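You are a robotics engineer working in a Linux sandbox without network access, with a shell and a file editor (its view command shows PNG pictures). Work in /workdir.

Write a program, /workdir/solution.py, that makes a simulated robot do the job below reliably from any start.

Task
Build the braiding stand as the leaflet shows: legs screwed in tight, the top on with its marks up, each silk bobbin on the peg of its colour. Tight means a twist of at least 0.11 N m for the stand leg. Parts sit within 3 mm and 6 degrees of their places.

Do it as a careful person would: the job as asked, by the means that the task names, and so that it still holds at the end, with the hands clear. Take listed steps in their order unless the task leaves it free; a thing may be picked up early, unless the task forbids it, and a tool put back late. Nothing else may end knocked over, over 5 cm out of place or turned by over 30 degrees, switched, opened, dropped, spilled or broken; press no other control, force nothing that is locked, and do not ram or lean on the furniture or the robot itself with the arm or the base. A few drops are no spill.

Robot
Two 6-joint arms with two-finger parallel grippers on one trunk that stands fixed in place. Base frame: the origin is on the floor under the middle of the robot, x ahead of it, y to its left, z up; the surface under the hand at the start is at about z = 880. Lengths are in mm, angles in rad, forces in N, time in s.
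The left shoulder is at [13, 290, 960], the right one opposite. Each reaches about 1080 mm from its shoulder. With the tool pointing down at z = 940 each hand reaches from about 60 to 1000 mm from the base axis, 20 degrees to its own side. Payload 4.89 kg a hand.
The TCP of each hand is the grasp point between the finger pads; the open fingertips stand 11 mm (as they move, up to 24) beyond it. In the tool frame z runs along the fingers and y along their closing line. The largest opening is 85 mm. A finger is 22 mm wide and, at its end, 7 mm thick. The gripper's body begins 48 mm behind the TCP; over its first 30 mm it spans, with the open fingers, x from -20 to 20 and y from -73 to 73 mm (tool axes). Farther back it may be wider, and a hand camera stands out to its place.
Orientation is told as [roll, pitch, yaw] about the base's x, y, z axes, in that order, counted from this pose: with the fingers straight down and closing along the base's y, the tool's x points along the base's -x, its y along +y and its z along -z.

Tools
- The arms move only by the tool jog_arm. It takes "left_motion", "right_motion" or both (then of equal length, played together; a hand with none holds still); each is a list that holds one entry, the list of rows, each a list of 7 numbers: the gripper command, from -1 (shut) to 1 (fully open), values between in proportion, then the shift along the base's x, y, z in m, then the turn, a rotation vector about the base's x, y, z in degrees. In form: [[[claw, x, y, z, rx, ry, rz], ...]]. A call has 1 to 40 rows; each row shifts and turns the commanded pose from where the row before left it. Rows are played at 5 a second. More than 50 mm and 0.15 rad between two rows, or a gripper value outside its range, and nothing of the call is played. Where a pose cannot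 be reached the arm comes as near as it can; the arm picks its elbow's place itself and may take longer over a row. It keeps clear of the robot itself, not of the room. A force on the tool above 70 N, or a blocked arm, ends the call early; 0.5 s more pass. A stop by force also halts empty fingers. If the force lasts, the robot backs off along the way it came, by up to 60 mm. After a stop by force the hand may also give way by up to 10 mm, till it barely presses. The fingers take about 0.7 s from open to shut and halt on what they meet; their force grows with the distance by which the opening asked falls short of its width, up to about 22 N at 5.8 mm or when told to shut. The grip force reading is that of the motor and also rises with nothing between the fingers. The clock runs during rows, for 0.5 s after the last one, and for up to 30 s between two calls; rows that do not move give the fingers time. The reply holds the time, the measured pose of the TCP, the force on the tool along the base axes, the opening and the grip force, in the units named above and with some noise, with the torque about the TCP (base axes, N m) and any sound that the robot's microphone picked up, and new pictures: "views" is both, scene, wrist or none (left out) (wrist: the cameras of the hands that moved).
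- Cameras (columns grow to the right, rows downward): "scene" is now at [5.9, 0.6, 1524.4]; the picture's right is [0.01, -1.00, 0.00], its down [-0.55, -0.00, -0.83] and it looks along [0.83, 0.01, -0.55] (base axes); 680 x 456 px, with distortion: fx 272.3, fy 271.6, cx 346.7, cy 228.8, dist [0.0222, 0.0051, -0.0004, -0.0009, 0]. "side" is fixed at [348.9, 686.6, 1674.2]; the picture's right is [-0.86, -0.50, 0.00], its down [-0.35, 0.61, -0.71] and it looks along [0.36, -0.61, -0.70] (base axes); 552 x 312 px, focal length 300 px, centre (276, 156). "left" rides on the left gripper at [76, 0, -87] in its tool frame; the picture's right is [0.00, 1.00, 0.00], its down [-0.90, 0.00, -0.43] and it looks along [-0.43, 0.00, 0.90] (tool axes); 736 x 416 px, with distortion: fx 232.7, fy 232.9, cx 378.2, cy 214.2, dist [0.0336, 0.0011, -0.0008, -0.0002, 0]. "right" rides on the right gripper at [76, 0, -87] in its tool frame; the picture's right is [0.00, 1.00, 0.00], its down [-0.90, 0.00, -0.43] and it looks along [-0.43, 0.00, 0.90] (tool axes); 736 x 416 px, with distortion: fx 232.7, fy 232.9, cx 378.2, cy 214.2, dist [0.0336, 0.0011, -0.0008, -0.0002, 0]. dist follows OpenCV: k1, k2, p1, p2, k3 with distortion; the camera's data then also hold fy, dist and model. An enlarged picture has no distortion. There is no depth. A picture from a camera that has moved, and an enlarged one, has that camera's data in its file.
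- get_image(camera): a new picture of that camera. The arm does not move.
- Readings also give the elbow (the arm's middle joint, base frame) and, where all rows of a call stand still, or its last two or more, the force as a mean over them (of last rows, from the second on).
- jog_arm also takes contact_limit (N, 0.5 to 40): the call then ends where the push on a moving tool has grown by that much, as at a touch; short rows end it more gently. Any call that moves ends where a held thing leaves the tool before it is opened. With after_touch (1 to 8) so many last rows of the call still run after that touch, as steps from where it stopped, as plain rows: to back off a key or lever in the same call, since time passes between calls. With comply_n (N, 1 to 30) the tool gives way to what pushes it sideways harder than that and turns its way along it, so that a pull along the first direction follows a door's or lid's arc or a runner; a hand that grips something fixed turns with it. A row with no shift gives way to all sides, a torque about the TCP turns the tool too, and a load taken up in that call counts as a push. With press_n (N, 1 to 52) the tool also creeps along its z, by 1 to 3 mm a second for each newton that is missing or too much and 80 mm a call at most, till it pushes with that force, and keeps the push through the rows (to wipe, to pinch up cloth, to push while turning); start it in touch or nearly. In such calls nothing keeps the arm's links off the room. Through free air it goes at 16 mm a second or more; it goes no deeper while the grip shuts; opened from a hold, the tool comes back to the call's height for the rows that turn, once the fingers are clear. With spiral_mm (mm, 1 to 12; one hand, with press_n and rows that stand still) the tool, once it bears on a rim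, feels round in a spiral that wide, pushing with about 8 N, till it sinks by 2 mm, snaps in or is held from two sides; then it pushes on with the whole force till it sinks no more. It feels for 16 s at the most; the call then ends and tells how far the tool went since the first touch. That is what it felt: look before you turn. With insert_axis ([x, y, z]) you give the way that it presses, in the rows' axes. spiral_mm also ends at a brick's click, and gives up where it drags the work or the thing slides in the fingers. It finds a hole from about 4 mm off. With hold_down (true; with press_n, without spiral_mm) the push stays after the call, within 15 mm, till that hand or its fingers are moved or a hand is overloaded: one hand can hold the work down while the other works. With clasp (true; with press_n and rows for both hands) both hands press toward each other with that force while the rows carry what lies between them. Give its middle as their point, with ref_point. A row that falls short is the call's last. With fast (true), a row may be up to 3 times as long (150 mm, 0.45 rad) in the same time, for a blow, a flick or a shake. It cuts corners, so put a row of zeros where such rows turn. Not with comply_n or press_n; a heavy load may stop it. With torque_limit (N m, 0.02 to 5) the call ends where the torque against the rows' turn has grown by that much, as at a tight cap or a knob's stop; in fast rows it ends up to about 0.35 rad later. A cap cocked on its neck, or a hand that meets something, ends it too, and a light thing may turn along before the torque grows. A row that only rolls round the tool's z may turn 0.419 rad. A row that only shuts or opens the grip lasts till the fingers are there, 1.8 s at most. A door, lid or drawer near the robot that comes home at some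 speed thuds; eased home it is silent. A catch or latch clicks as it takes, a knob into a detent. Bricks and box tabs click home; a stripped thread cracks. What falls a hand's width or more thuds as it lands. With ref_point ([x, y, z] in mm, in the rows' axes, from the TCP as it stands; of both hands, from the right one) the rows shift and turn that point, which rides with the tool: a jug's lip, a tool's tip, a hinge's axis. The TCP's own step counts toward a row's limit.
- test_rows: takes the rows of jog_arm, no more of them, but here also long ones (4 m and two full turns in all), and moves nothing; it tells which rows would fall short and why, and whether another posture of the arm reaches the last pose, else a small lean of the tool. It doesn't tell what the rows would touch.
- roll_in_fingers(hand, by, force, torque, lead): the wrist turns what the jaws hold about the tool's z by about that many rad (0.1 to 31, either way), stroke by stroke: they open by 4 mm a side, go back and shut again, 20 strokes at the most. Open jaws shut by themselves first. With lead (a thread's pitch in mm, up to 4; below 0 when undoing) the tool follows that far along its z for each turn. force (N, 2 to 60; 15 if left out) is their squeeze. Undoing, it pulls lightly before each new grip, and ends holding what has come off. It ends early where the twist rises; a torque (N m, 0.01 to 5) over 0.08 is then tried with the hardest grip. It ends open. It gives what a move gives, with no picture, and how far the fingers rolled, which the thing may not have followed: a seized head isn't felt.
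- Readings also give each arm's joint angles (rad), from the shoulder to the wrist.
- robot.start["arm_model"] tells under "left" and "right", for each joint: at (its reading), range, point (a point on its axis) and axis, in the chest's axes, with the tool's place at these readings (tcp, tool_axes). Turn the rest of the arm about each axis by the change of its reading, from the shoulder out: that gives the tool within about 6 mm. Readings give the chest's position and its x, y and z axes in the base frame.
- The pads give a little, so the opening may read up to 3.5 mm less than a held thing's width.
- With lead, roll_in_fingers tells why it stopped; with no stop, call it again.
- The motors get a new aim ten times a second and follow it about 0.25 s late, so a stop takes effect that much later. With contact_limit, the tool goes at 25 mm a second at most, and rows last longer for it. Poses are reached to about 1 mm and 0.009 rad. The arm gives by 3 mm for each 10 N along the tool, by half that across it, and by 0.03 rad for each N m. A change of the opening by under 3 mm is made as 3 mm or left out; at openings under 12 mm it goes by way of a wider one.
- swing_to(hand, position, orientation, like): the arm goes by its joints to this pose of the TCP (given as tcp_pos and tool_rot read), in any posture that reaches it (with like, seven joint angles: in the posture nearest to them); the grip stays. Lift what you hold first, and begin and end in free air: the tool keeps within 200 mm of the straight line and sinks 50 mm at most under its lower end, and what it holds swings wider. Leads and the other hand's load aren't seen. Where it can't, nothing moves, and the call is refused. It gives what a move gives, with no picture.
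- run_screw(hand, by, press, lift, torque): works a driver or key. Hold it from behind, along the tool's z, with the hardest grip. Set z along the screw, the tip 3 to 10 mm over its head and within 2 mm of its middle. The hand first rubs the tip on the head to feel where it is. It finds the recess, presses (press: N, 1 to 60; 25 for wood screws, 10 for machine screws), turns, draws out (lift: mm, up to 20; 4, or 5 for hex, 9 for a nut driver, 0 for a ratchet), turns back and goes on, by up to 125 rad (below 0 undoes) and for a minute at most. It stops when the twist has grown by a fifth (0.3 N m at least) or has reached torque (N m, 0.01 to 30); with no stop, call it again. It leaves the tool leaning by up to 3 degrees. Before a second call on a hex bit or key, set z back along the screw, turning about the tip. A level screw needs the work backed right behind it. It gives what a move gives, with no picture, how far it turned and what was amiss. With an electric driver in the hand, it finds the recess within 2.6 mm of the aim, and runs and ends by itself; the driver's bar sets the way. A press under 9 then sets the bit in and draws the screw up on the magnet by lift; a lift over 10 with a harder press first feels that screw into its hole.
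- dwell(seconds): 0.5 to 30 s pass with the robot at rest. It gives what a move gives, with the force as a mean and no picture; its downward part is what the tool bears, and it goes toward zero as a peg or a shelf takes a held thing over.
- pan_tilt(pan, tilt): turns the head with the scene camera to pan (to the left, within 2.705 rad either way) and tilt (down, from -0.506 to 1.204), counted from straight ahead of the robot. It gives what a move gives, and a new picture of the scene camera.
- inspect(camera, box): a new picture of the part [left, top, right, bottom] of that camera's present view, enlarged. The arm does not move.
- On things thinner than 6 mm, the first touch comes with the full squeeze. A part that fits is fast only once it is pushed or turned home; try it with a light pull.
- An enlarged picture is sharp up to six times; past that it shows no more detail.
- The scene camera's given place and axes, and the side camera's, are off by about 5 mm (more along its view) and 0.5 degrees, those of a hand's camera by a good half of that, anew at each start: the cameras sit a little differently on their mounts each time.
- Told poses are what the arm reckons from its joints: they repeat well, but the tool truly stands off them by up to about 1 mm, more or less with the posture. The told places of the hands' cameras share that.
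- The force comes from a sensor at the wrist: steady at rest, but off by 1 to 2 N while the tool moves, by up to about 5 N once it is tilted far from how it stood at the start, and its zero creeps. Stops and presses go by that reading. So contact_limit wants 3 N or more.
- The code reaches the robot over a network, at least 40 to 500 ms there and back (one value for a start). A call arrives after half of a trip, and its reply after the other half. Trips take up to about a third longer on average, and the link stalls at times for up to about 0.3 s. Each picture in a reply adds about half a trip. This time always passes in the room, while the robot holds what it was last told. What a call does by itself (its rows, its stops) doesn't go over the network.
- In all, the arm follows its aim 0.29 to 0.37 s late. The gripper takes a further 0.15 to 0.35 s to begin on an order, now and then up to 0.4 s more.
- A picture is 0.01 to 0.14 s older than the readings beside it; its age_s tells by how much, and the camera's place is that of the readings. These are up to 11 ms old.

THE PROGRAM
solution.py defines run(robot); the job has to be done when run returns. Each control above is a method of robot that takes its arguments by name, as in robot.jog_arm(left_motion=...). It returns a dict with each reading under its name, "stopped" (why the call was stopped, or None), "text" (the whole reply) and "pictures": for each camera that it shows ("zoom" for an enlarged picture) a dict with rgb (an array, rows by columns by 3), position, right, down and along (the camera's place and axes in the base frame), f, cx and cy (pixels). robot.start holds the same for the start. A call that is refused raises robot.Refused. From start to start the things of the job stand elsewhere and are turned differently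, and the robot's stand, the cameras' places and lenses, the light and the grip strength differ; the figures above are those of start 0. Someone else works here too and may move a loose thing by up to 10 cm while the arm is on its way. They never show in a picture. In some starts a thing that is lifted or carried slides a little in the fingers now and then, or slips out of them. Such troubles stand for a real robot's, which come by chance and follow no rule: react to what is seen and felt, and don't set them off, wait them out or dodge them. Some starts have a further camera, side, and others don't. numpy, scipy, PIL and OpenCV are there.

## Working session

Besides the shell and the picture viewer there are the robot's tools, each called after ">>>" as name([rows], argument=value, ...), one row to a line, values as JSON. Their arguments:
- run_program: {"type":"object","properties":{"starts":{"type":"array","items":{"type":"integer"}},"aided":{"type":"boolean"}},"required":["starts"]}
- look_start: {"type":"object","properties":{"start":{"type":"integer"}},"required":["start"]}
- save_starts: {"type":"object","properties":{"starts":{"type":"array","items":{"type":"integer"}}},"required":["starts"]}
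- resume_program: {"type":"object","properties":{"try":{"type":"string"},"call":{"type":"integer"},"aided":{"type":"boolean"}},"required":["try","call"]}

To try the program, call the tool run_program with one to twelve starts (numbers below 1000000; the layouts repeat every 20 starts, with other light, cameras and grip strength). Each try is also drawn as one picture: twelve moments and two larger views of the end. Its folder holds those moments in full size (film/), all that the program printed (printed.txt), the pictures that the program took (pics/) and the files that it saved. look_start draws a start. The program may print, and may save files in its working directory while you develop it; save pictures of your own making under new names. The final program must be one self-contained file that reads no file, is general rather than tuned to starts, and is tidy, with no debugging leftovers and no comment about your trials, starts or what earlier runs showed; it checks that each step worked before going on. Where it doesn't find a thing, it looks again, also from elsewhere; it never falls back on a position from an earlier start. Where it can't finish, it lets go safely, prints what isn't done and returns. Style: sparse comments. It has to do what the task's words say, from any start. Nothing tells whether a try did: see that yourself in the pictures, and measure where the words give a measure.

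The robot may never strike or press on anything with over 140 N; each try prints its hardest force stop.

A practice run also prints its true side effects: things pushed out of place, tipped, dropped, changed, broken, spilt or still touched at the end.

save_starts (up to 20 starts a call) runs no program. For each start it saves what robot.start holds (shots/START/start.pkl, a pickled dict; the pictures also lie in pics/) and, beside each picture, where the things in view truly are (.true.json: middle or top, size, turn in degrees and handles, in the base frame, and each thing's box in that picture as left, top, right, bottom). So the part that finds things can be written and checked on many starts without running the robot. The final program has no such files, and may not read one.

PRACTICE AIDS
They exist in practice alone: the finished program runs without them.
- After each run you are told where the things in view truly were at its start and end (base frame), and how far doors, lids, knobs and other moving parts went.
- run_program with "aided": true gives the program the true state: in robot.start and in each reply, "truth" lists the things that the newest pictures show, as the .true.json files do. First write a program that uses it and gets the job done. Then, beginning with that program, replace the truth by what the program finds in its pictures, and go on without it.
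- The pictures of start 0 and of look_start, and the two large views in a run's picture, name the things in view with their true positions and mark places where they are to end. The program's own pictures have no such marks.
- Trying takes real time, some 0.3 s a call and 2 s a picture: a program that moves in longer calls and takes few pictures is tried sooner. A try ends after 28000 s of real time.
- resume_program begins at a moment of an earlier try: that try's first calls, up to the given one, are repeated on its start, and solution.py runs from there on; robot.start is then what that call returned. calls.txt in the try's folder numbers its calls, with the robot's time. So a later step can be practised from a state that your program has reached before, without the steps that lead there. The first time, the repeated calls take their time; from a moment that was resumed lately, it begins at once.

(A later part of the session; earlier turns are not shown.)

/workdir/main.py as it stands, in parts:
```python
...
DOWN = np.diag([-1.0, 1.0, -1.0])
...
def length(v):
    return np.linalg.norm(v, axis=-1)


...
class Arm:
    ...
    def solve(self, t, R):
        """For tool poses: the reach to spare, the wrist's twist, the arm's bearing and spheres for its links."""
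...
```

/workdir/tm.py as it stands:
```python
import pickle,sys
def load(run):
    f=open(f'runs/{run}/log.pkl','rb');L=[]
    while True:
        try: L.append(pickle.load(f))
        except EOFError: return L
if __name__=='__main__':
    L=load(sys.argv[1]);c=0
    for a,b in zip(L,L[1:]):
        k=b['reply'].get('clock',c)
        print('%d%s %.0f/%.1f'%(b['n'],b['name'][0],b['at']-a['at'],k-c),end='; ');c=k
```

```bash
cd /workdir; python3 - <<'EOF'
from tm import load
from main import *
import glob
np.set_printoptions(precision=2,suppress=True,linewidth=200)
rows=[]
for d in sorted(glob.glob('runs/01[0-3]_start*')):
    L=load(d[5:]);st=L[0]['reply']
    arms={n:Arm(np.add(st['chest position'], st['arm_model'][n]['point'][0])) for n in ('left','right')}
    for e in L[1:]:
        r=e['reply']
        if e['name']!='jog_arm' or 'refused' in r: continue
        h='left' if 'left_motion' in e['kw'] else 'right'
        R=Rotation.from_euler('xyz', r[h + '_tool_rot']).as_matrix() @ DOWN
        sp,tw,be,S=arms[h].solve(np.array([r[h+'_tcp_pos']]),R[None])
        S=S[0,:,:3]*[1,arms[h].side,1];root=arms[h].root*[1,arms[h].side,1]
        bad='out of reach' in r['text']
        rows.append((length(S[3]-root),d[5:],e['n'],bad,S[0].round(),S[3].round(),np.round(r[h+'_joint angles'],2),be[0]*arms[h].side))
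rows.sort(key=lambda r:r[0])
for r in rows[:32]: print('%.0f'%r[0],*r[1:7],'%.2f'%r[7])
print()
for r in rows:
    if r[3] and r[0]<700: print('%.0f'%r[0],*r[1:7],'%.2f'%r[7])
EOF
```

```text
155 013_start115 232 True [ 266.  411. 1090.] [ 105.  455. 1104.] [-0.66 -0.8   0.    2.77  1.83  0.79  1.38] 0.66
155 013_start115 242 False [ 267.  411. 1090.] [ 107.  456. 1104.] [-0.66 -0.78  0.    2.77  1.84  0.8   1.38] 0.66
157 013_start115 237 True [ 267.  411. 1091.] [ 107.  457. 1105.] [-0.66 -0.79  0.    2.76  1.84  0.8   1.38] 0.66
176 013_start121 124 False [ 343.  477. 1054.] [ 181.  518. 1041.] [-0.68 -0.08  0.    2.71  2.77  0.62  1.74] 0.68
176 013_start121 122 False [ 343.  477. 1054.] [ 181.  519. 1041.] [-0.68 -0.08  0.    2.71  2.77  0.62  1.74] 0.68
189 013_start115 214 True [ 195.  350. 1155.] [  37.  404. 1147.] [-0.61 -1.32  0.    2.68  1.44  0.88  1.28] 0.60
190 013_start115 230 False [ 266.  412. 1126.] [ 105.  456. 1141.] [-0.67 -0.86  0.    2.68  1.66  0.79  1.35] 0.67
190 013_start115 240 False [ 265.  410. 1128.] [ 104.  455. 1141.] [-0.66 -0.87  0.    2.68  1.68  0.8   1.37] 0.66
190 013_start115 238 False [ 264.  411. 1128.] [ 103.  455. 1142.] [-0.67 -0.87  0.    2.68  1.66  0.8   1.37] 0.67
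192 013_start115 235 False [ 267.  411. 1129.] [ 106.  456. 1143.] [-0.66 -0.86  0.    2.67  1.68  0.8   1.37] 0.66
192 013_start115 243 False [ 267.  413. 1128.] [ 106.  457. 1143.] [-0.67 -0.86  0.    2.67  1.66  0.8   1.36] 0.67
193 013_start115 233 False [ 267.  411. 1131.] [ 106.  456. 1144.] [-0.66 -0.86  0.    2.67  1.67  0.8   1.38] 0.66
196 013_start121 125 False [ 343.  477. 1091.] [ 182.  519. 1077.] [-0.68 -0.24  0.    2.66  2.56  0.62  1.74] 0.68
212 013_start115 239 True [ 264.  412. 1150.] [ 103.  455. 1165.] [-0.67 -0.9   0.    2.62  1.58  0.8   1.37] 0.67
229 012_start109 281 False [ 227.  290. 1212.] [ 130.  421. 1178.] [-0.02 -0.84  0.    2.58  2.09  0.85 -1.07] 0.02
229 013_start121 120 False [ 348.  482. 1134.] [ 187.  523. 1120.] [-0.68 -0.35  0.    2.58  2.37  0.61  1.74] 0.68
239 013_start115 216 True [ 195.  351. 1205.] [  36.  404. 1198.] [-0.61 -1.26  0.    2.55  1.36  0.88  1.27] 0.61
240 013_start115 215 False [ 195.  350. 1205.] [  37.  404. 1198.] [-0.61 -1.26  0.    2.55  1.36  0.88  1.28] 0.60
241 013_start115 234 False [ 266.  411. 1180.] [ 106.  456. 1194.] [-0.66 -0.9   0.    2.55  1.51  0.8   1.38] 0.66
252 013_start115 322 False [ 367.  267. 1079.] [ 308.  405. 1006.] [ 0.06  0.26  0.    2.52  3.6   0.99 -0.46] -0.06
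253 013_start115 323 False [ 367.  266. 1080.] [ 308.  404. 1006.] [ 0.06  0.25  0.    2.52  3.6   1.   -0.46] -0.06
261 013_start115 220 False [ 280.  212. 1156.] [ 224.  369. 1156.] [ 0.3  -0.41  0.    2.5   2.09  1.57  2.4 ] -0.30
264 013_start115 324 False [ 366.  266. 1127.] [ 307.  404. 1053.] [ 0.06  0.09  0.    2.49  3.4   1.   -0.46] -0.06
265 013_start112 286 False [ 319.  393. 1224.] [ 177.  474. 1192.] [-0.44 -0.62  0.    2.48  2.19  0.84 -1.1 ] 0.44
269 013_start115 319 False [ 369.  265. 1130.] [ 310.  404. 1057.] [ 0.06  0.08  0.    2.48  3.38  1.   -0.47] -0.07
274 013_start115 222 False [ 325.  239. 1156.] [ 249.  388. 1156.] [ 0.17 -0.35  0.    2.46  2.12  1.57  2.27] -0.17
275 013_start115 221 False [ 329.  242. 1156.] [ 251.  390. 1156.] [ 0.16 -0.34  0.    2.46  2.12  1.57  2.26] -0.16
278 013_start115 207 True [ 129.  305. 1255.] [ -15.  384. 1225.] [-0.51 -1.44  0.    2.44  1.27  1.24  2.27] 0.45
280 013_start122 208 False [ 397.  292. 1137.] [ 301.  425. 1101.] [-0.02 -0.07  0.    2.45  2.75  1.47 -0.26] 0.02
280 013_start122 206 False [ 397.  292. 1137.] [ 302.  425. 1101.] [-0.02 -0.07  0.    2.45  2.75  1.47 -0.26] 0.02
280 012_start105 129 False [ 359.  210. 1054.] [332. 355. 974.] [ 0.24  0.41  0.    2.44  3.78  1.9  -2.91] -0.24
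280 012_start105 127 False [ 360.  210. 1054.] [332. 355. 974.] [ 0.24  0.41  0.    2.44  3.78  1.9  -2.91] -0.24

155 013_start115 232 True [ 266.  411. 1090.] [ 105.  455. 1104.] [-0.66 -0.8   0.    2.77  1.83  0.79  1.38] 0.66
157 013_start115 237 True [ 267.  411. 1091.] [ 107.  457. 1105.] [-0.66 -0.79  0.    2.76  1.84  0.8   1.38] 0.66
189 013_start115 214 True [ 195.  350. 1155.] [  37.  404. 1147.] [-0.61 -1.32  0.    2.68  1.44  0.88  1.28] 0.60
212 013_start115 239 True [ 264.  412. 1150.] [ 103.  455. 1165.] [-0.67 -0.9   0.    2.62  1.58  0.8   1.37] 0.67
239 013_start115 216 True [ 195.  351. 1205.] [  36.  404. 1198.] [-0.61 -1.26  0.    2.55  1.36  0.88  1.27] 0.61
278 013_start115 207 True [ 129.  305. 1255.] [ -15.  384. 1225.] [-0.51 -1.44  0.    2.44  1.27  1.24  2.27] 0.45
508 012_start109 292 True [ 155. -163. 1096.] [ 242.  -24. 1126.] [ 1.18  0.39  0.    1.8   1.88  2.52 -1.21] -1.18
```

```bash
cd /workdir && ls && wc -l src/*.py && cat src/a_geo.py src/b_parts.py
```

```text
__pycache__
brief.sh
build.sh
cases
cols.pkl
cs.py
data.py
dev.py
devtail.py
e1.py
e10.py
e11.py
e2.py
e3.py
e4.py
e5.py
e6.py
e7.py
e8.py
e9.py
ed.py
lib0.py
main.py
mkdev.sh
mont.py
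mounts.pkl
mounts2.pkl
p1.py
p2.py
pics
replay.py
runs
s2b.py
s2c.py
scan.py
shots
show.sh
sim.py
sim2.py
sim3.py
solution.py
src
src_010
src_011
src_012
start0
t1.py
t10.py
t11.py
t12.py
t13.py
t14.py
t15.py
t16.py
t17.py
t18.py
t19.py
t2.py
t3.py
t4.py
t5.py
t6.py
t7.py
t8.py
t9.py
t_core.py
tm.py
v
   90 src/a_geo.py
  315 src/b_parts.py
  258 src/c_vision.py
  173 src/d_arm.py
   87 src/e_hand.py
  328 src/f_bench.py
  438 src/g_job.py
 1689 total
"""Builds the braiding stand: four legs, the top, then each bobbin on the peg of its colour.

Lengths are in mm and angles in rad, in the robot's base frame.
"""
import copy
import heapq

import cv2
import numpy as np
from scipy.spatial.transform import Rotation

X, Y, Z = np.eye(3)
DOWN = np.diag([-1.0, 1.0, -1.0])
RANDOM = np.random.default_rng(0)


# ---------------------------------------------------------------- geometry

def unit(v):
    return v / np.maximum(np.linalg.norm(v, axis=-1, keepdims=True), 1e-9)


def length(v):
    return np.linalg.norm(v, axis=-1)


def turn(rotvec):
    return Rotation.from_rotvec(rotvec).as_matrix()


def rotvec(R):
    return Rotation.from_matrix(R).as_rotvec()


def swing(a, b):
    """The shortest rotation that takes direction a to direction b."""
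    axis = np.cross(a, b)
    return turn(unit(axis) * np.arctan2(length(axis), np.dot(a, b)))


def heading(angle):
    return np.stack([np.cos(angle), np.sin(angle), np.zeros_like(angle)], -1)


def circle(n):
    return np.arange(n) * 2 * np.pi / n


def wrap(angle, period=2 * np.pi):
    return (angle + period / 2) % period - period / 2


class Pose:
    def __init__(self, t, R=np.eye(3)):
        self.t, self.R = np.zeros(3) + t, np.array(R, float)

    def __call__(self, points):
        return np.asarray(points, float) @ self.R.T + self.t

    def __matmul__(self, other):
        return Pose(self(other.t), self.R @ other.R)

    def __add__(self, shift):
        return Pose(self.t + shift, self.R)

    def inv(self):
        return Pose(-self.R.T @ self.t, self.R.T)

    def local(self, points):
        return (points - self.t) @ self.R

    @property
    def axis(self):
        return self.R[:, 2]

    @property
    def yaw(self):
        return np.arctan2(self.R[1, 0], self.R[0, 0])

    @property
    def tilt(self):
        return np.arccos(np.clip(self.R[2, 2], -1, 1))

    @property
    def flat(self):
        return abs(wrap(self.tilt, np.pi / 2)) < 0.05


def level(t, yaw=0.0):
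    return Pose(t, turn(Z * yaw))


# ---------------------------------------------------------------- the parts

# hue and its tolerance in degrees, least and most saturation
COLOURS = {
    'red': (-1, 11, 0.36, 1.1), 'yellow': (49, 9.5, 0.54, 1.1), 'green': (124, 25, 0.23, 1.1),
    'blue': (221, 14, 0.32, 1.1), 'dark': (23, 7, 0.14, 0.74), 'light': (35.5, 7, 0.2, 0.63),
    'grey': (0, 360, -1, 0.23),
}
CORNERS = np.array([[-1, 1, 0], [1, 1, 0], [1, -1, 0], [-1, -1, 0]], float)
SILKS = ('red', 'blue', 'yellow', 'green')
IS, NOT, AROUND = range(3)


def spiral(n):
    return (np.arange(n) + 0.5) / n, heading(np.arange(n) * 2.39996)


def disc(r0, r1, z, n, centre=0, up=1):
    s, out = spiral(n)
    return out * np.sqrt(r0 ** 2 + s * (r1 ** 2 - r0 ** 2))[:, None] + Z * z + centre, np.tile(Z * up, (n, 1))


def tube(r, z0, z1, n):
    s, out = spiral(n)
    return out * r + Z * (z0 + s * (z1 - z0))[:, None], out


def rim(r, z, gap, n, up=1):
    s, out = spiral(n)
    normals = out * np.sqrt(1 - s ** 2)[:, None] + Z * up * s[:, None]
    return out * r + Z * z + normals * gap, normals


def sheet(half_x, half_y, nx, ny, centre=0):
    points = np.array([[x, y, 0] for x in np.linspace(-half_x, half_x, nx) for y in np.linspace(-half_y, half_y, ny)])
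    return points + centre, np.tile(Z, (len(points), 1))


def border(half_x, half_y, nx, ny, centre=0):
    return join(sheet(half_x, half_y, 2, ny, centre), sheet(half_x, half_y, nx, 2, centre))


def ring(r, z, n, centre=0, facing=None):
    """Points and tangents of a circle; with an eye point, only the arc that faces it."""
    out = heading(circle(n))
    points = out * r + Z * z + centre
    keep = np.ones(n, bool) if facing is None else (unit(facing - points) * out).sum(1) > 0.08
    return points[keep], np.cross(Z, out)[keep]


def line(a, b, n):
    return np.linspace(a, b, n), np.tile(unit(np.subtract(b, a)), (n, 1))


def flanks(eye, r, z0, z1, n):
    aside = np.arccos(min(1, r / max(length(eye[:2]), 1e-6)))
    sides = heading(np.arctan2(eye[1], eye[0]) + np.array([-aside, aside])) * r
    return join(*(line(side + Z * z0, side + Z * z1, n) for side in sides))


def rectangle(half_x, half_y, nx, ny, centre=0, corner=15):
    return join(*(line(s * half_x * X - (half_y - corner) * Y + centre, s * half_x * X + (half_y - corner) * Y + centre, ny)
                  for s in (-1, 1)),
                *(line(s * half_y * Y - (half_x - corner) * X + centre, s * half_y * Y + (half_x - corner) * X + centre, nx)
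                  for s in (-1, 1)))


def block(eye, half_x, half_y, height, nx, ny, centre=0):
    """The silhouette of a block whose upper face lies at centre."""
    points, tangents = rectangle(half_x, half_y, nx, ny, centre, 6)
    outward = np.sign(points - centre) * (X + Y - np.abs(tangents))
    return points - Z * height * (((eye - points) * outward).sum(1, keepdims=True) > 0), tangents


def join(*pieces):
    return tuple(np.concatenate(column) for column in zip(*pieces))


def moved(pose, points, directions):
    return pose(points), directions @ pose.R.T


def balls(points, radius):
    return np.c_[points, np.full(len(points), radius)]


def slant(point, lean, back=0):
    """A tool pose that points at point from back mm away, leaning by so many degrees."""
    R = turn(Y * np.radians(lean)) @ DOWN
    return Pose(point - back * R[:, 2], R)


def leaning(yaws, leans):
    return np.array([(level(0, yaw) @ slant(0, lean)).R for yaw in yaws for lean in leans])


def lying(tilt, height, n):
    return [(turn(Z * yaw) @ turn(Y * np.radians(tilt)), height) for yaw in circle(n)]


class Grasps:
    """Tool poses in a part's frame with their costs; each is tried all round the part's axis."""

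    def __init__(self, opening, width, kinds):
        self.opening, self.width = opening, width
        self.tools = [level(0, yaw) @ tool for tool, _ in kinds for yaw in circle(24)]
        self.t, self.R = np.array([tool.t for tool in self.tools]), np.array([tool.R for tool in self.tools])
        self.costs = np.repeat([cost for _, cost in kinds], 24)


class Part:
    """skin: what colour shows where. outline: the edges seen from an eye point.
    solids: boxes (centre, three half sizes) and cylinders (centre, radius and half height).
    rests: the ways it can lie, each a rotation and the height of its middle.
    ends: the turns that leave it the same. lookalikes: those that leave it nearly so.
    rise: how far above a grasp the hand hovers. hover: how far above its seat the part does."""
    pose = seat = grasp = taken_from = None
    done = sought = False
    marks = []
    middle = np.zeros(3)
    probes = np.zeros((1, 3))
    balls = np.zeros((0, 4))
    reaches = (4, 2.5, 1.5, 0.8)
    ends = lookalikes = (Pose(0),)
    wobble = twisting = 0.0
    last_seen = np.array([650, 80, 900.0])

    @property
    def centre(self):
        return self.pose(self.middle)

    def bottom(self, pose):
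        """The height of a round part's lowest point in this pose."""
        centre, (radius, half) = self.solids[0]
        return pose(centre)[2] - half * abs(np.cos(pose.tilt)) - radius * np.sin(pose.tilt)

    def way_up(self, pose):
        """The direction from which the fingers come to the part in this pose."""
        return Z

    def covers(self, point):
        return False

    def lose(self):
        if self.pose:
            self.last_seen = self.centre * [1, 1, 0] + Z * 900
        self.pose = self.seat = None
        self.done = False

    def obstacles(self):
        return [(self.pose @ Pose(centre), np.array(half, float)) for centre, half in self.solids]


class Base(Part):
    """Its origin is the middle of its upper face."""
    name, colour, radius = 'base', 'dark', 110
    thickness = 24
    holes = CORNERS * 37
    pegs = dict(zip(SILKS, CORNERS * [36, 102, 0]))
    skin = [('dark', IS, *join(sheet(64, 66, 4, 4), sheet(66, 122, 2, 7), sheet(6, 124, 2, 7))),
            ('dark', NOT, *border(84, 144, 5, 9)),
            *((colour, IS, *disc(11, 20, 0, 14, peg)) for colour, peg in pegs.items())]
    solids = [([0, 0, -12], [70, 130, 12]), *((peg + Z * 13, [4, 13]) for peg in pegs.values())]
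    rests, step, probes = lying(0, 24, 24), 12, CORNERS * 50

    def outline(self, eye):
        return join(rectangle(70, 130, 15, 30), *(ring(4.1, 0.2, 14, hole) for hole in self.holes),
                    *(ring(21, 0.2, 40, peg) for peg in self.pegs.values()))


class Board(Part):
    """Its origin is the middle of its upper face."""
    name, colour, radius = 'board', 'grey', 450
    thickness = 12
    rack = np.array([100.0, -280, 18])
    slots = rack + np.outer([90, 30, -30, -90], Y)
    skin = [('grey', IS, *border(136, 428, 7, 18)), ('grey', NOT, *sheet(3, 420, 2, 18, [-158, 0, -12])),
            ('grey', NOT, *sheet(135, 452, 10, 2)), ('grey', NOT, *sheet(3, 150, 2, 8, [158, 270, 0])),
            ('light', IS, *sheet(15, 108, 2, 8, rack))]
    solids = [([0, 0, -6], [148, 441, 6]), (rack - Z * 9, [22, 115, 9])]
    balls = balls(sheet(15, 108, 3, 18, rack - Z * 9)[0], 9)
    reaches = (12, 8, 5, 2.5, 1.2)

    def outline(self, eye):
        return join(block(eye, 147.5, 440.5, 12, 15, 40), block(eye, 22, 115, 18, 4, 20, self.rack),
                    *(ring(4.5, 0, 12, slot) for slot in self.slots))


class Leaflet(Part):
    """A card on an easel; its origin is the middle of its front foot."""
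    name, colour, radius = 'leaflet', 'grey', 250
    face = Pose([76.5, 0, 132.5], turn(-Y * np.pi / 3))
    skin = [('grey', IS, *moved(face, *join(sheet(140, 3, 14, 2, Y * 201), sheet(60, 3, 8, 2, [80, -201, 0])))),
            ('grey', IS, *moved(face, *sheet(3, 200, 2, 20, X * 143))),
            ('grey', NOT, *moved(face, *sheet(5, 200, 2, 20, X * 170))),
            ('grey', NOT, *moved(face, *sheet(140, 4, 14, 2, Y * 221))),
            ('grey', NOT, *moved(face, *sheet(70, 4, 10, 2, [70, -221, 0])))]
    reaches = (12, 8, 5, 2.5, 1.2)

    def outline(self, eye):
        return moved(self.face, *rectangle(153, 210, 25, 25))

    def obstacles(self):
        return [(self.pose @ self.face @ Pose(Z * -60), np.array([153, 210, 60.0]))]

    def hides(self, eye, point):
        a, b = (self.pose @ self.face).local(np.array([eye, point]))
        return a[2] > 0 > b[2] and (np.abs(a + (b - a) * a[2] / (a[2] - b[2]))[:2] < [153, 210]).all()


class Leg(Part):
    """Its origin is the middle of the foot: the stud lies below, the tenon ends 166 above."""
    name, colour, radius = 'leg', 'light', 100
    middle = Z * 80.0
    skin = [('light', IS, *tube(10, 3, 147, 70)),
            ('light', IS, *join(tube(4, 153, 163, 10), tube(11, 135, 149, 16))),
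            ('light', AROUND, *tube(16, 10, 150, 110)),
            ('light', AROUND, *join(rim(12, 0, 5, 40, -1), tube(11, 159, 166, 12), rim(5, 166, 5, 16)))]
    solids = [(Z * 75, [12, 75]), (Z * 78, [5, 88])]
    balls = np.r_[balls(np.outer(np.linspace(10, 140, 10), Z), 13), balls([Z * 161, Z * -5], 5)]
    rests = lying(0, 84, 1) + lying(90, 12, 24) + lying(72, 32, 16) + lying(108, 32, 16) + lying(40, 68, 12)
    lookalikes = (Pose(0), Pose(Z * 152, turn(X * np.pi)))
    step, probes = 10, np.outer([-60, 0, 60], Z)
    in_line = [Grasps(44, 24, [(slant(Z * 125, 0), 0)])]
    aslant = [(slant(Z * 122, side * lean, back), 8 + lean ** 2 / 200) for side in (-1, 1)
              for lean, back in ((20, 4), (35, 20), (45, 20), (55, 20))]
    across = [(slant(Z * height, side * lean, 15.5 + abs(lean - 90) / 4), 8 + abs(height - 75) / 10 + abs(lean - 90) / 10)
              for side in (-1, 1) for height in (25, 50, 75, 105, 130) for lean in (70, 90, 110)]
    grasps = in_line + [Grasps(44, 24, aslant + across), Grasps(35, 24, [(tool, cost + 4) for tool, cost in aslant + across])]
    rise, hover, force = 78, 36, 4
    wobble = 0.02
    loose_height, lead, travel = 5, 1.25 / (2 * np.pi), 8 * np.pi
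    screwed, attempts = 0.0, 0

    def outline(self, eye):
        pieces = [flanks(eye, 12, 1, 16, 8), flanks(eye, 10.5, 32, 88, 12), flanks(eye, 12, 103, 149, 14),
                  flanks(eye, 5, 152, 163, 4), ring(12, 0, 40, facing=eye if eye[2] > 0 else None),
                  ring(12, 150, 40, facing=eye if eye[2] < 150 else None)]
        if eye[2] > 190:
            pieces += [ring(5, 164, 16), ring(3, 166, 10)]
        return join(*pieces)


class Top(Part):
    """Its origin is the middle of the marked face."""
    name, colour, radius = 'top', 'dark', 85
    middle = Z * -9.0
    skin = [('dark', IS, *join(disc(33, 44, 0, 20), disc(60, 72, 0, 40))),
            ('dark', NOT, *disc(0, 9, -9, 8)),
            ('dark', AROUND, *join(rim(74, 0, 5, 70), rim(74, -18, 5, 70, -1), tube(79, -18, 0, 30)))]
    marks = [('pale', IS, np.concatenate([heading(circle(4)) * r for r in (55, 58, 61, 67)]), np.tile(Z, (16, 1))),
             ('hole', IS, *join(*(disc(0, 4, 0, 5, hole) for hole in Base.holes)))]
    solids = [(middle, [74, 9])]
    balls = np.r_[balls(heading(circle(28)) * 65 + middle, 9.5), balls(heading(circle(14)) * 42 + middle, 9.5)]
    rests, step, probes = lying(0, 9, 1) + lying(22, 34, 8) + lying(50, 62, 10), 10, heading(circle(4)) * 55
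    grasps = [Grasps(72, 55, [(slant([0, side * 46.5, 5.5], 0), 0) for side in (-1, 1)])]
    rise, hover, force = 38, 42, 10
    wobble, twisting = 0.005, 0.02

    def way_up(self, pose):
        return pose.axis

    def covers(self, point):
        local = self.pose.local(point) if self.pose else Z
        return -70 < local[2] < -18 and length(local[:2]) < 55

    def outline(self, eye):
        return join(ring(74, 0, 72), ring(21.9, 0, 30), ring(74, -18, 72, facing=eye),
                    *(ring(5.4, 0, 16, hole) for hole in Base.holes))


class Bobbin(Part):
    radius = 32
    solids = [([0, 0, 0], [18, 20])]
    balls = np.r_[balls([heading(a) * 11 + Z * z for a in circle(8) for z in (-13, 13)], 7), balls([[0, 0, 0]], 18)]
    rests, step = lying(0, 20, 1) + lying(90, 18, 12)[:6], 8
    ends = (Pose(0), Pose(0, turn(X * np.pi)))
    by_side = [(end @ slant(Z, lean, 12), abs(lean + 15) / 25)
               for end in ends for lean in (-55, -45, -33, -22, -12, 0, 12, 22, 33, 45, 55)]
    by_side += [(end @ slant(Z * 10, lean, 14), 9) for end in ends for lean in (-55, -45, -33, 33, 45, 55)]
    by_ends = [(Pose(0, turn(X * side * np.pi / 2)) @ slant(0 * Z, 0, back), back / 3)
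               for side in (-1, 1) for back in (10, 20)]
    grasps = [Grasps(54, 36, by_side), Grasps(45, 36, [(tool, cost + 3) for tool, cost in by_side]),
              Grasps(54, 40, by_ends)]
    rise, hover, force = 50, 48, 10
    wobble = 0.01

    def __init__(self, colour):
        self.name, self.colour = colour + ' bobbin', colour
        self.skin = [(colour, IS, *tube(18, -11, 11, 60)),
                     ('light', IS, *join(tube(18, 14, 19, 20), tube(18, -19, -14, 20),
                                         disc(7, 17, 20, 16), disc(7, 17, -20, 16, up=-1))),
                     (colour + ' light', AROUND, *join(tube(22, -20, 20, 50), rim(18, 20, 4, 40), rim(18, -20, 4, 40, -1)))]

    def outline(self, eye):
        pieces = [flanks(eye, 18, -18, 18, 10), ring(18, 12.5, 40, facing=eye), ring(18, -12.5, 40, facing=eye)]
        for end in (-1, 1):
            if eye[2] * end > 20 + 0.15 * length(eye):
                pieces += [ring(17.9, 20 * end, 40), ring(5.4, 20 * end, 16)]
            else:
                pieces.append(ring(17.9, 20 * end, 40, facing=eye))
        return join(*pieces)


class Tenons(Part):
    """The upper ends of the four legs, in the frame of the base."""
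    name, radius = 'legs', 0
    middle = Z * 155.0
    skin = [('light', IS, *join(*(moved(Pose(hole), *tube(4, 153, 163, 12)) for hole in Base.holes)))]

    def outline(self, eye):
        return join(*(moved(Pose(hole), *join(ring(12, 150, 30), ring(5, 164, 14), ring(3, 166, 10),
                                              flanks(eye - hole, 5, 152, 163, 4))) for hole in Base.holes))
```

```bash
cd /workdir && cat src/d_arm.py src/e_hand.py
```

```text
# ---------------------------------------------------------------- arms and paths

TWIST = 2.95
AWKWARD = 1000  # the cost of a tool that leans by more than 60 degrees
SIGHT = np.array([-0.17, 0, 0.985])  # a line of sight of the hand's camera that is well clear of the fingers


def hand_balls(opening):
    """Spheres that cover the gripper and its camera, in the tool frame."""
    half = opening / 2
    tip = np.sqrt(57.5 ** 2 - (half - 5.7) ** 2) - 33
    finger = np.array([(x, half + 3.7, tip - back, 4) for x in (-7.5, 0, 7.5) for back in (3, 12, 22, 33)]
                      + [(0, half + 7.5, tip - back, 7.5) for back in (14, 25, 35)]
                      + [(x, half + y, tip - back, 12) for x in (-8, 8) for y, back in ((8, 47), (20, 50))]
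                      + [(0, half / 2 + 35, tip / 2 - 60, 15), (0, 47, -76, 19), (0, 22, -75, 21)])
    body = [(0, 0, -105, 42), (0, 0, -140, 46), (0, 0, -175, 48), (0, 0, -210, 50),
            (78, 0, -97, 23), (52, 0, -115, 20), (-40, 0, -95, 25), (-40, 0, -115, 25)]
    return np.r_[finger, finger * [1, -1, 1, 1], body]


def carried(spheres, t, R):
    """The spheres at each of many poses."""
    centres = t[:, None] + spheres[:, :3] @ R.transpose(0, 2, 1)
    return np.concatenate([centres, np.broadcast_to(spheres[:, 3:], centres.shape[:2] + (1,))], -1)


def placed(spheres, pose):
    return np.c_[pose(spheres[:, :3]), spheres[:, 3]]


def gaps(spheres, obstacles, far=50):
    """The clearance, up to far, between each set of spheres and each obstacle."""
    result = np.full((len(spheres), len(obstacles)), float(far))
    low = (spheres[..., :3] - spheres[..., 3:]).min(0)
    high = (spheres[..., :3] + spheres[..., 3:]).max(0)
    for k, (pose, half) in enumerate(obstacles):
        extent = np.abs(pose.R) @ half[[0, -2, -1]] + far
        near = spheres[:, ((low < pose.t + extent) & (high > pose.t - extent)).all(1)]
        if near.size:
            p = np.abs(pose.local(near[..., :3]))
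            d = (p if len(half) == 3 else np.stack([length(p[..., :2]), p[..., 2]], -1)) - half
            distance = length(np.maximum(d, 0)) + np.minimum(d.max(-1), 0) - near[..., 3]
            result[:, k] = np.minimum(distance.min(1), far)
    return result


def unpack(states):
    """Tool poses from states: position, lean about x and y, and yaw."""
    return states[:, :3], turn(states[:, 3:] * [1, 1, 0]) @ turn(states[:, 3:] * Z) @ DOWN


def sweep(states):
    """Roughly how far the hand's parts travel between these states."""
    steps = np.diff(states, axis=0)
    return np.maximum(length(steps[:, :3]), 130 * length(steps[:, 3:]))


def resample(states, spans):
    """States spread evenly, at most one unit apart, along a line whose pieces have these spans."""
    marks = np.r_[0, np.cumsum(spans + 1e-9)]
    stops = np.linspace(0, marks[-1], int(np.ceil(marks[-1])) + 1)
    return np.stack([np.interp(stops, marks, column) for column in states.T], 1)


def waypoints(a, b, count=130):
    """States that a way from a to b might pass: close round each of them, and scattered between."""
    shifts = [Z * rise for rise in (25, 50, 85, 130, 190)]
    shifts += [(heading(angle) + Z * slope) * far for angle in circle(10) for far, slope in ((40, 1), (70, 0.3), (110, 1))]
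    shifts = np.c_[shifts, np.zeros((len(shifts), 3))]
    progress = RANDOM.uniform(-0.1, 1.1, (count, 1)) + RANDOM.normal(size=(count, 2)).repeat(3, 1) * 0.2
    between = a + (b - a) * np.clip(progress, 0, 1)
    between[:, :2] += RANDOM.normal(size=(count, 2)) * 130
    between[:, 2] += RANDOM.uniform(0, 230, count)
    return np.r_[a + shifts, b + shifts, between]


def shortest_way(states, passable, height_cost):
    """A* from the first state to the second; a step is tested only when its turn has come."""
    steps = states[:, None] - states
    distance = np.maximum(length(steps[..., :3]), 130 * length(steps[..., 3:]))
    height = (states[:, None, 2] + states[:, 2]) / 2 - states[:, 2].min()
    cost = distance * (1 + height_cost * height) + 20
    ways, spent, queue = {}, {}, [(0, 0, 0)]
    for _ in range(1500):
        while queue and queue[0][1] in ways:
            heapq.heappop(queue)
        if not queue:
            break
        _, node, parent = heapq.heappop(queue)
        if node == 0 or passable(states[parent], states[node]):
            ways[node], spent[node] = ways.get(parent, []) + [node], spent.get(parent, 0) + cost[parent, node]
            if node == 1:
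                return states[ways[node]]
            for other in set(range(len(states))) - set(ways):
                heapq.heappush(queue, (spent[node] + cost[node, other] + 1.2 * distance[other, 1], other, node))
    return None


class Arm:
    def __init__(self, root):
        self.root = np.array(root, float)
        self.side = np.sign(root[1])

    def solve(self, t, R):
        """For tool poses: the reach to spare, the wrist's twist, the arm's bearing and spheres for its links."""
        wrist = t - 242 * R[..., 2]
        out = wrist - self.root
        bearing = np.arctan2(out[:, 1], out[:, 0]) + self.side * np.arcsin(134 / np.maximum(length(out[:, :2]), 134))
        across = heading(bearing + np.pi / 2)
        back = unit(np.cross(across, R[..., 2]))
        twist = np.arctan2((np.cross(R[..., 0], back) * R[..., 2]).sum(1), (R[..., 0] * back).sum(1))
        knuckle = wrist + 100 * back
        forearm = knuckle + self.side * 134 * across
        links = np.stack([wrist, knuckle, (knuckle + forearm) / 2, forearm], 1)
        spheres = np.concatenate([links, np.full((len(t), 4, 1), 62)], -1)
        spare = np.minimum(817 - length(forearm - self.root), 450 * (1.02 - self.side * bearing))
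        return spare, twist, bearing, spheres

    def twist(self, pose):
        return self.solve(pose.t[None], pose.R[None])[1][0]

    def state(self, pose):
        lean = swing(-Z, pose.axis)
        _, twist, bearing, _ = self.solve(pose.t[None], pose.R[None])
        about = twist[0] + bearing[0]
        return np.r_[pose.t, rotvec(lean)[:2], about + wrap(Pose(0, lean.T @ pose.R @ DOWN).yaw - about)]

    def strain(self, t, R, spheres, obstacles, clutter, rise):
        """What it costs to come straight to these tool poses from rise away; infinite where it can't be done."""
        cost = np.zeros(len(t))
        for lift in np.outer(np.linspace(0, 1, 5), rise):
            fit = np.flatnonzero(np.isfinite(cost) & (R[:, 2, 2] < -0.3))
            spare, twist, _, links = self.solve(t[fit] + lift, R[fit])
            able = (spare > 5) & (np.abs(twist) < TWIST)
            fit, worst = fit[able], np.full(len(t), np.inf)
            if len(fit):
                body = np.concatenate([carried(spheres, t[fit] + lift, R[fit]), links[able]], 1)
                gap = gaps(body, obstacles, 16)
                here = (((16 - gap) / 6) ** 2).sum(1) + (16 - gaps(body, clutter, 16)).sum(1) / 40
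                worst[fit] = np.where(gap.min(1) > 0.8, here + np.clip(6 - spare[able] / 15, 0, 6), np.inf)
            cost = np.maximum(cost, worst)
        return cost + AWKWARD * (R[:, 2, 2] > -0.5)

    def route(self, start, goal, spheres, obstacles, loaded):
        """Tool poses, one for each row, that lead round the obstacles; None if no way is found."""
        def inspect(states):
            t, R = unpack(states)
            spare, twist, bearing, links = self.solve(t, R)
            unwound = np.abs(twist + bearing - states[:, 5]) < 2
            able = (spare > 2) & (np.abs(twist) < 3.03) & unwound
            return able, gaps(np.concatenate([carried(spheres, t, R), links], 1), obstacles)

        def free(states):
            able, gap = inspect(states)
            return able & (gap >= needed).all(1)

        def passable(a, b):
            way = np.array([a, b])
            return all(free(resample(way, sweep(way) / stride + 0.5)).all() for stride in (50, 7))

        ends = np.array([self.state(start), self.state(goal)])
        for margin in (24, 10):
            needed = np.minimum(margin, inspect(ends)[1].min(0) - 1)
            stops = waypoints(*ends)
            way = shortest_way(np.r_[ends, stops[free(stops)]], passable, loaded / 300)
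            if way is not None:
                states = resample(way, sweep(way) / 7)
                stride = np.clip(8 + 0.8 * inspect(states)[1].min(1), 8, 32 if loaded else 45)
                spans = np.maximum(sweep(states) / stride[1:], length(np.diff(states[:, 3:], axis=0)) / 0.125)
                return [Pose(t, R) for t, R in zip(*unpack(resample(states, spans)[1:]))]
        return None


# ---------------------------------------------------------------- hands

class Trouble(Exception):
    """Something went wrong that a new attempt may mend."""


class Hand:
    """pose is where the tool is and aim where it was told to be; grip is the pose of its load in the tool frame."""

    def __init__(self, robot, name):
        start = robot.start
        self.robot, self.name = robot, name
        self.arm = Arm(np.add(start['chest position'], start['arm_model'][name]['point'][0]))
        self.camera = Camera(robot, name)
        self.load = self.grip = None
        self.read(start)
        self.aim, self.opening = self.pose, self.width
        self.eye = self.pose.inv() @ camera_pose(start['pictures'][name])
        self.rest = Pose([330, 520 * self.arm.side, 1200], DOWN)

    def read(self, reply):
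        self.width = reply[self.name + '_grip_width']
        self.force, self.torque = (np.array(reply[self.name + key]) for key in ('_force', '_torque'))
        R = Rotation.from_euler('xyz', reply[self.name + '_tool_rot']).as_matrix() @ DOWN
        self.stand(Pose(reply[self.name + '_tcp_pos'], R))

    def stand(self, pose):
        self.pose = pose
        if self.load:
            self.load.pose = pose @ self.grip

    def hold(self, part):
        """Notes how the part sits; a round one is counted as turned with its x along the fingers."""
        along = self.pose.axis @ part.pose.R
        if length(along[:2]) > 0.15 and not part.marks:
            part.pose = part.pose @ level(0, np.arctan2(along[1], along[0]))
        self.load, self.grip = part, self.pose.inv() @ part.pose

    def play(self, poses, **limits):
        """Goes through the poses, one to a row, and tells why it stopped early, if it did."""
        claw = np.clip(self.opening / 42.5 - 1, -1, 1)
        rows = [[float(v) for v in (claw, *(b.t - a.t) / 1000, *np.degrees(rotvec(b.R @ a.R.T)))]
                for a, b in zip([self.aim, *poses], poses)]
        self.aim, stopped = poses[-1], None
        while rows and not stopped:
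            reply = self.robot.jog_arm(**{self.name + '_motion': [rows[:40]]}, **limits)
            rows, stopped = rows[40:], reply['stopped']
            self.read(reply)
        if stopped or length(self.pose.t - self.aim.t) > 5:
            self.aim = self.pose
        if self.load and self.width < self.load.grasp.width - 7:
            self.read(self.robot.dwell(seconds=1))
            if self.width < 6:
                part, self.load = self.load, None
                part.lose()
                raise Trouble(f'the {part.name} slipped out of the fingers')
        return stopped

    def line(self, start, goal, stride):
        change = rotvec(goal.R @ start.R.T)
        rows = int(max(length(goal.t - start.t) / stride, length(change) / 0.1)) + 1
        return [Pose(start.t + (goal.t - start.t) * k / rows, turn(change * k / rows) @ start.R)
                for k in range(1, rows + 1)]

    def slide(self, goal, stride=15):
        return self.play(self.line(self.aim, goal, stride))

    def lower(self, goal, force, beyond=0, up=Z):
        """Comes straight down to goal, or a little beyond, unless something is in the way.
        Gives the height that is left."""
        height = (self.aim.t - goal.t) @ up
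        above, last, end = (goal + up * step for step in (height, min(8, height), -beyond))
        self.play(self.line(self.aim, above, 4) + self.line(above, last, 5) + self.line(last, end, 3), contact_limit=force)
        return (self.pose.t - goal.t) @ up

    def fingers(self, opening):
        self.opening = opening
        return self.play([self.aim] * 2)

    def look(self, points=None, margin=0):
        """A view from the hand's camera with the gripper left out; enlarged, if points are given."""
        view = self.camera.wide() if points is None else self.camera.close(self.pose @ self.eye, points, margin)
        self.stand(view.told @ self.eye.inv())
        self.aim = self.pose
        return view.without(placed(hand_balls(self.width), self.pose))
```

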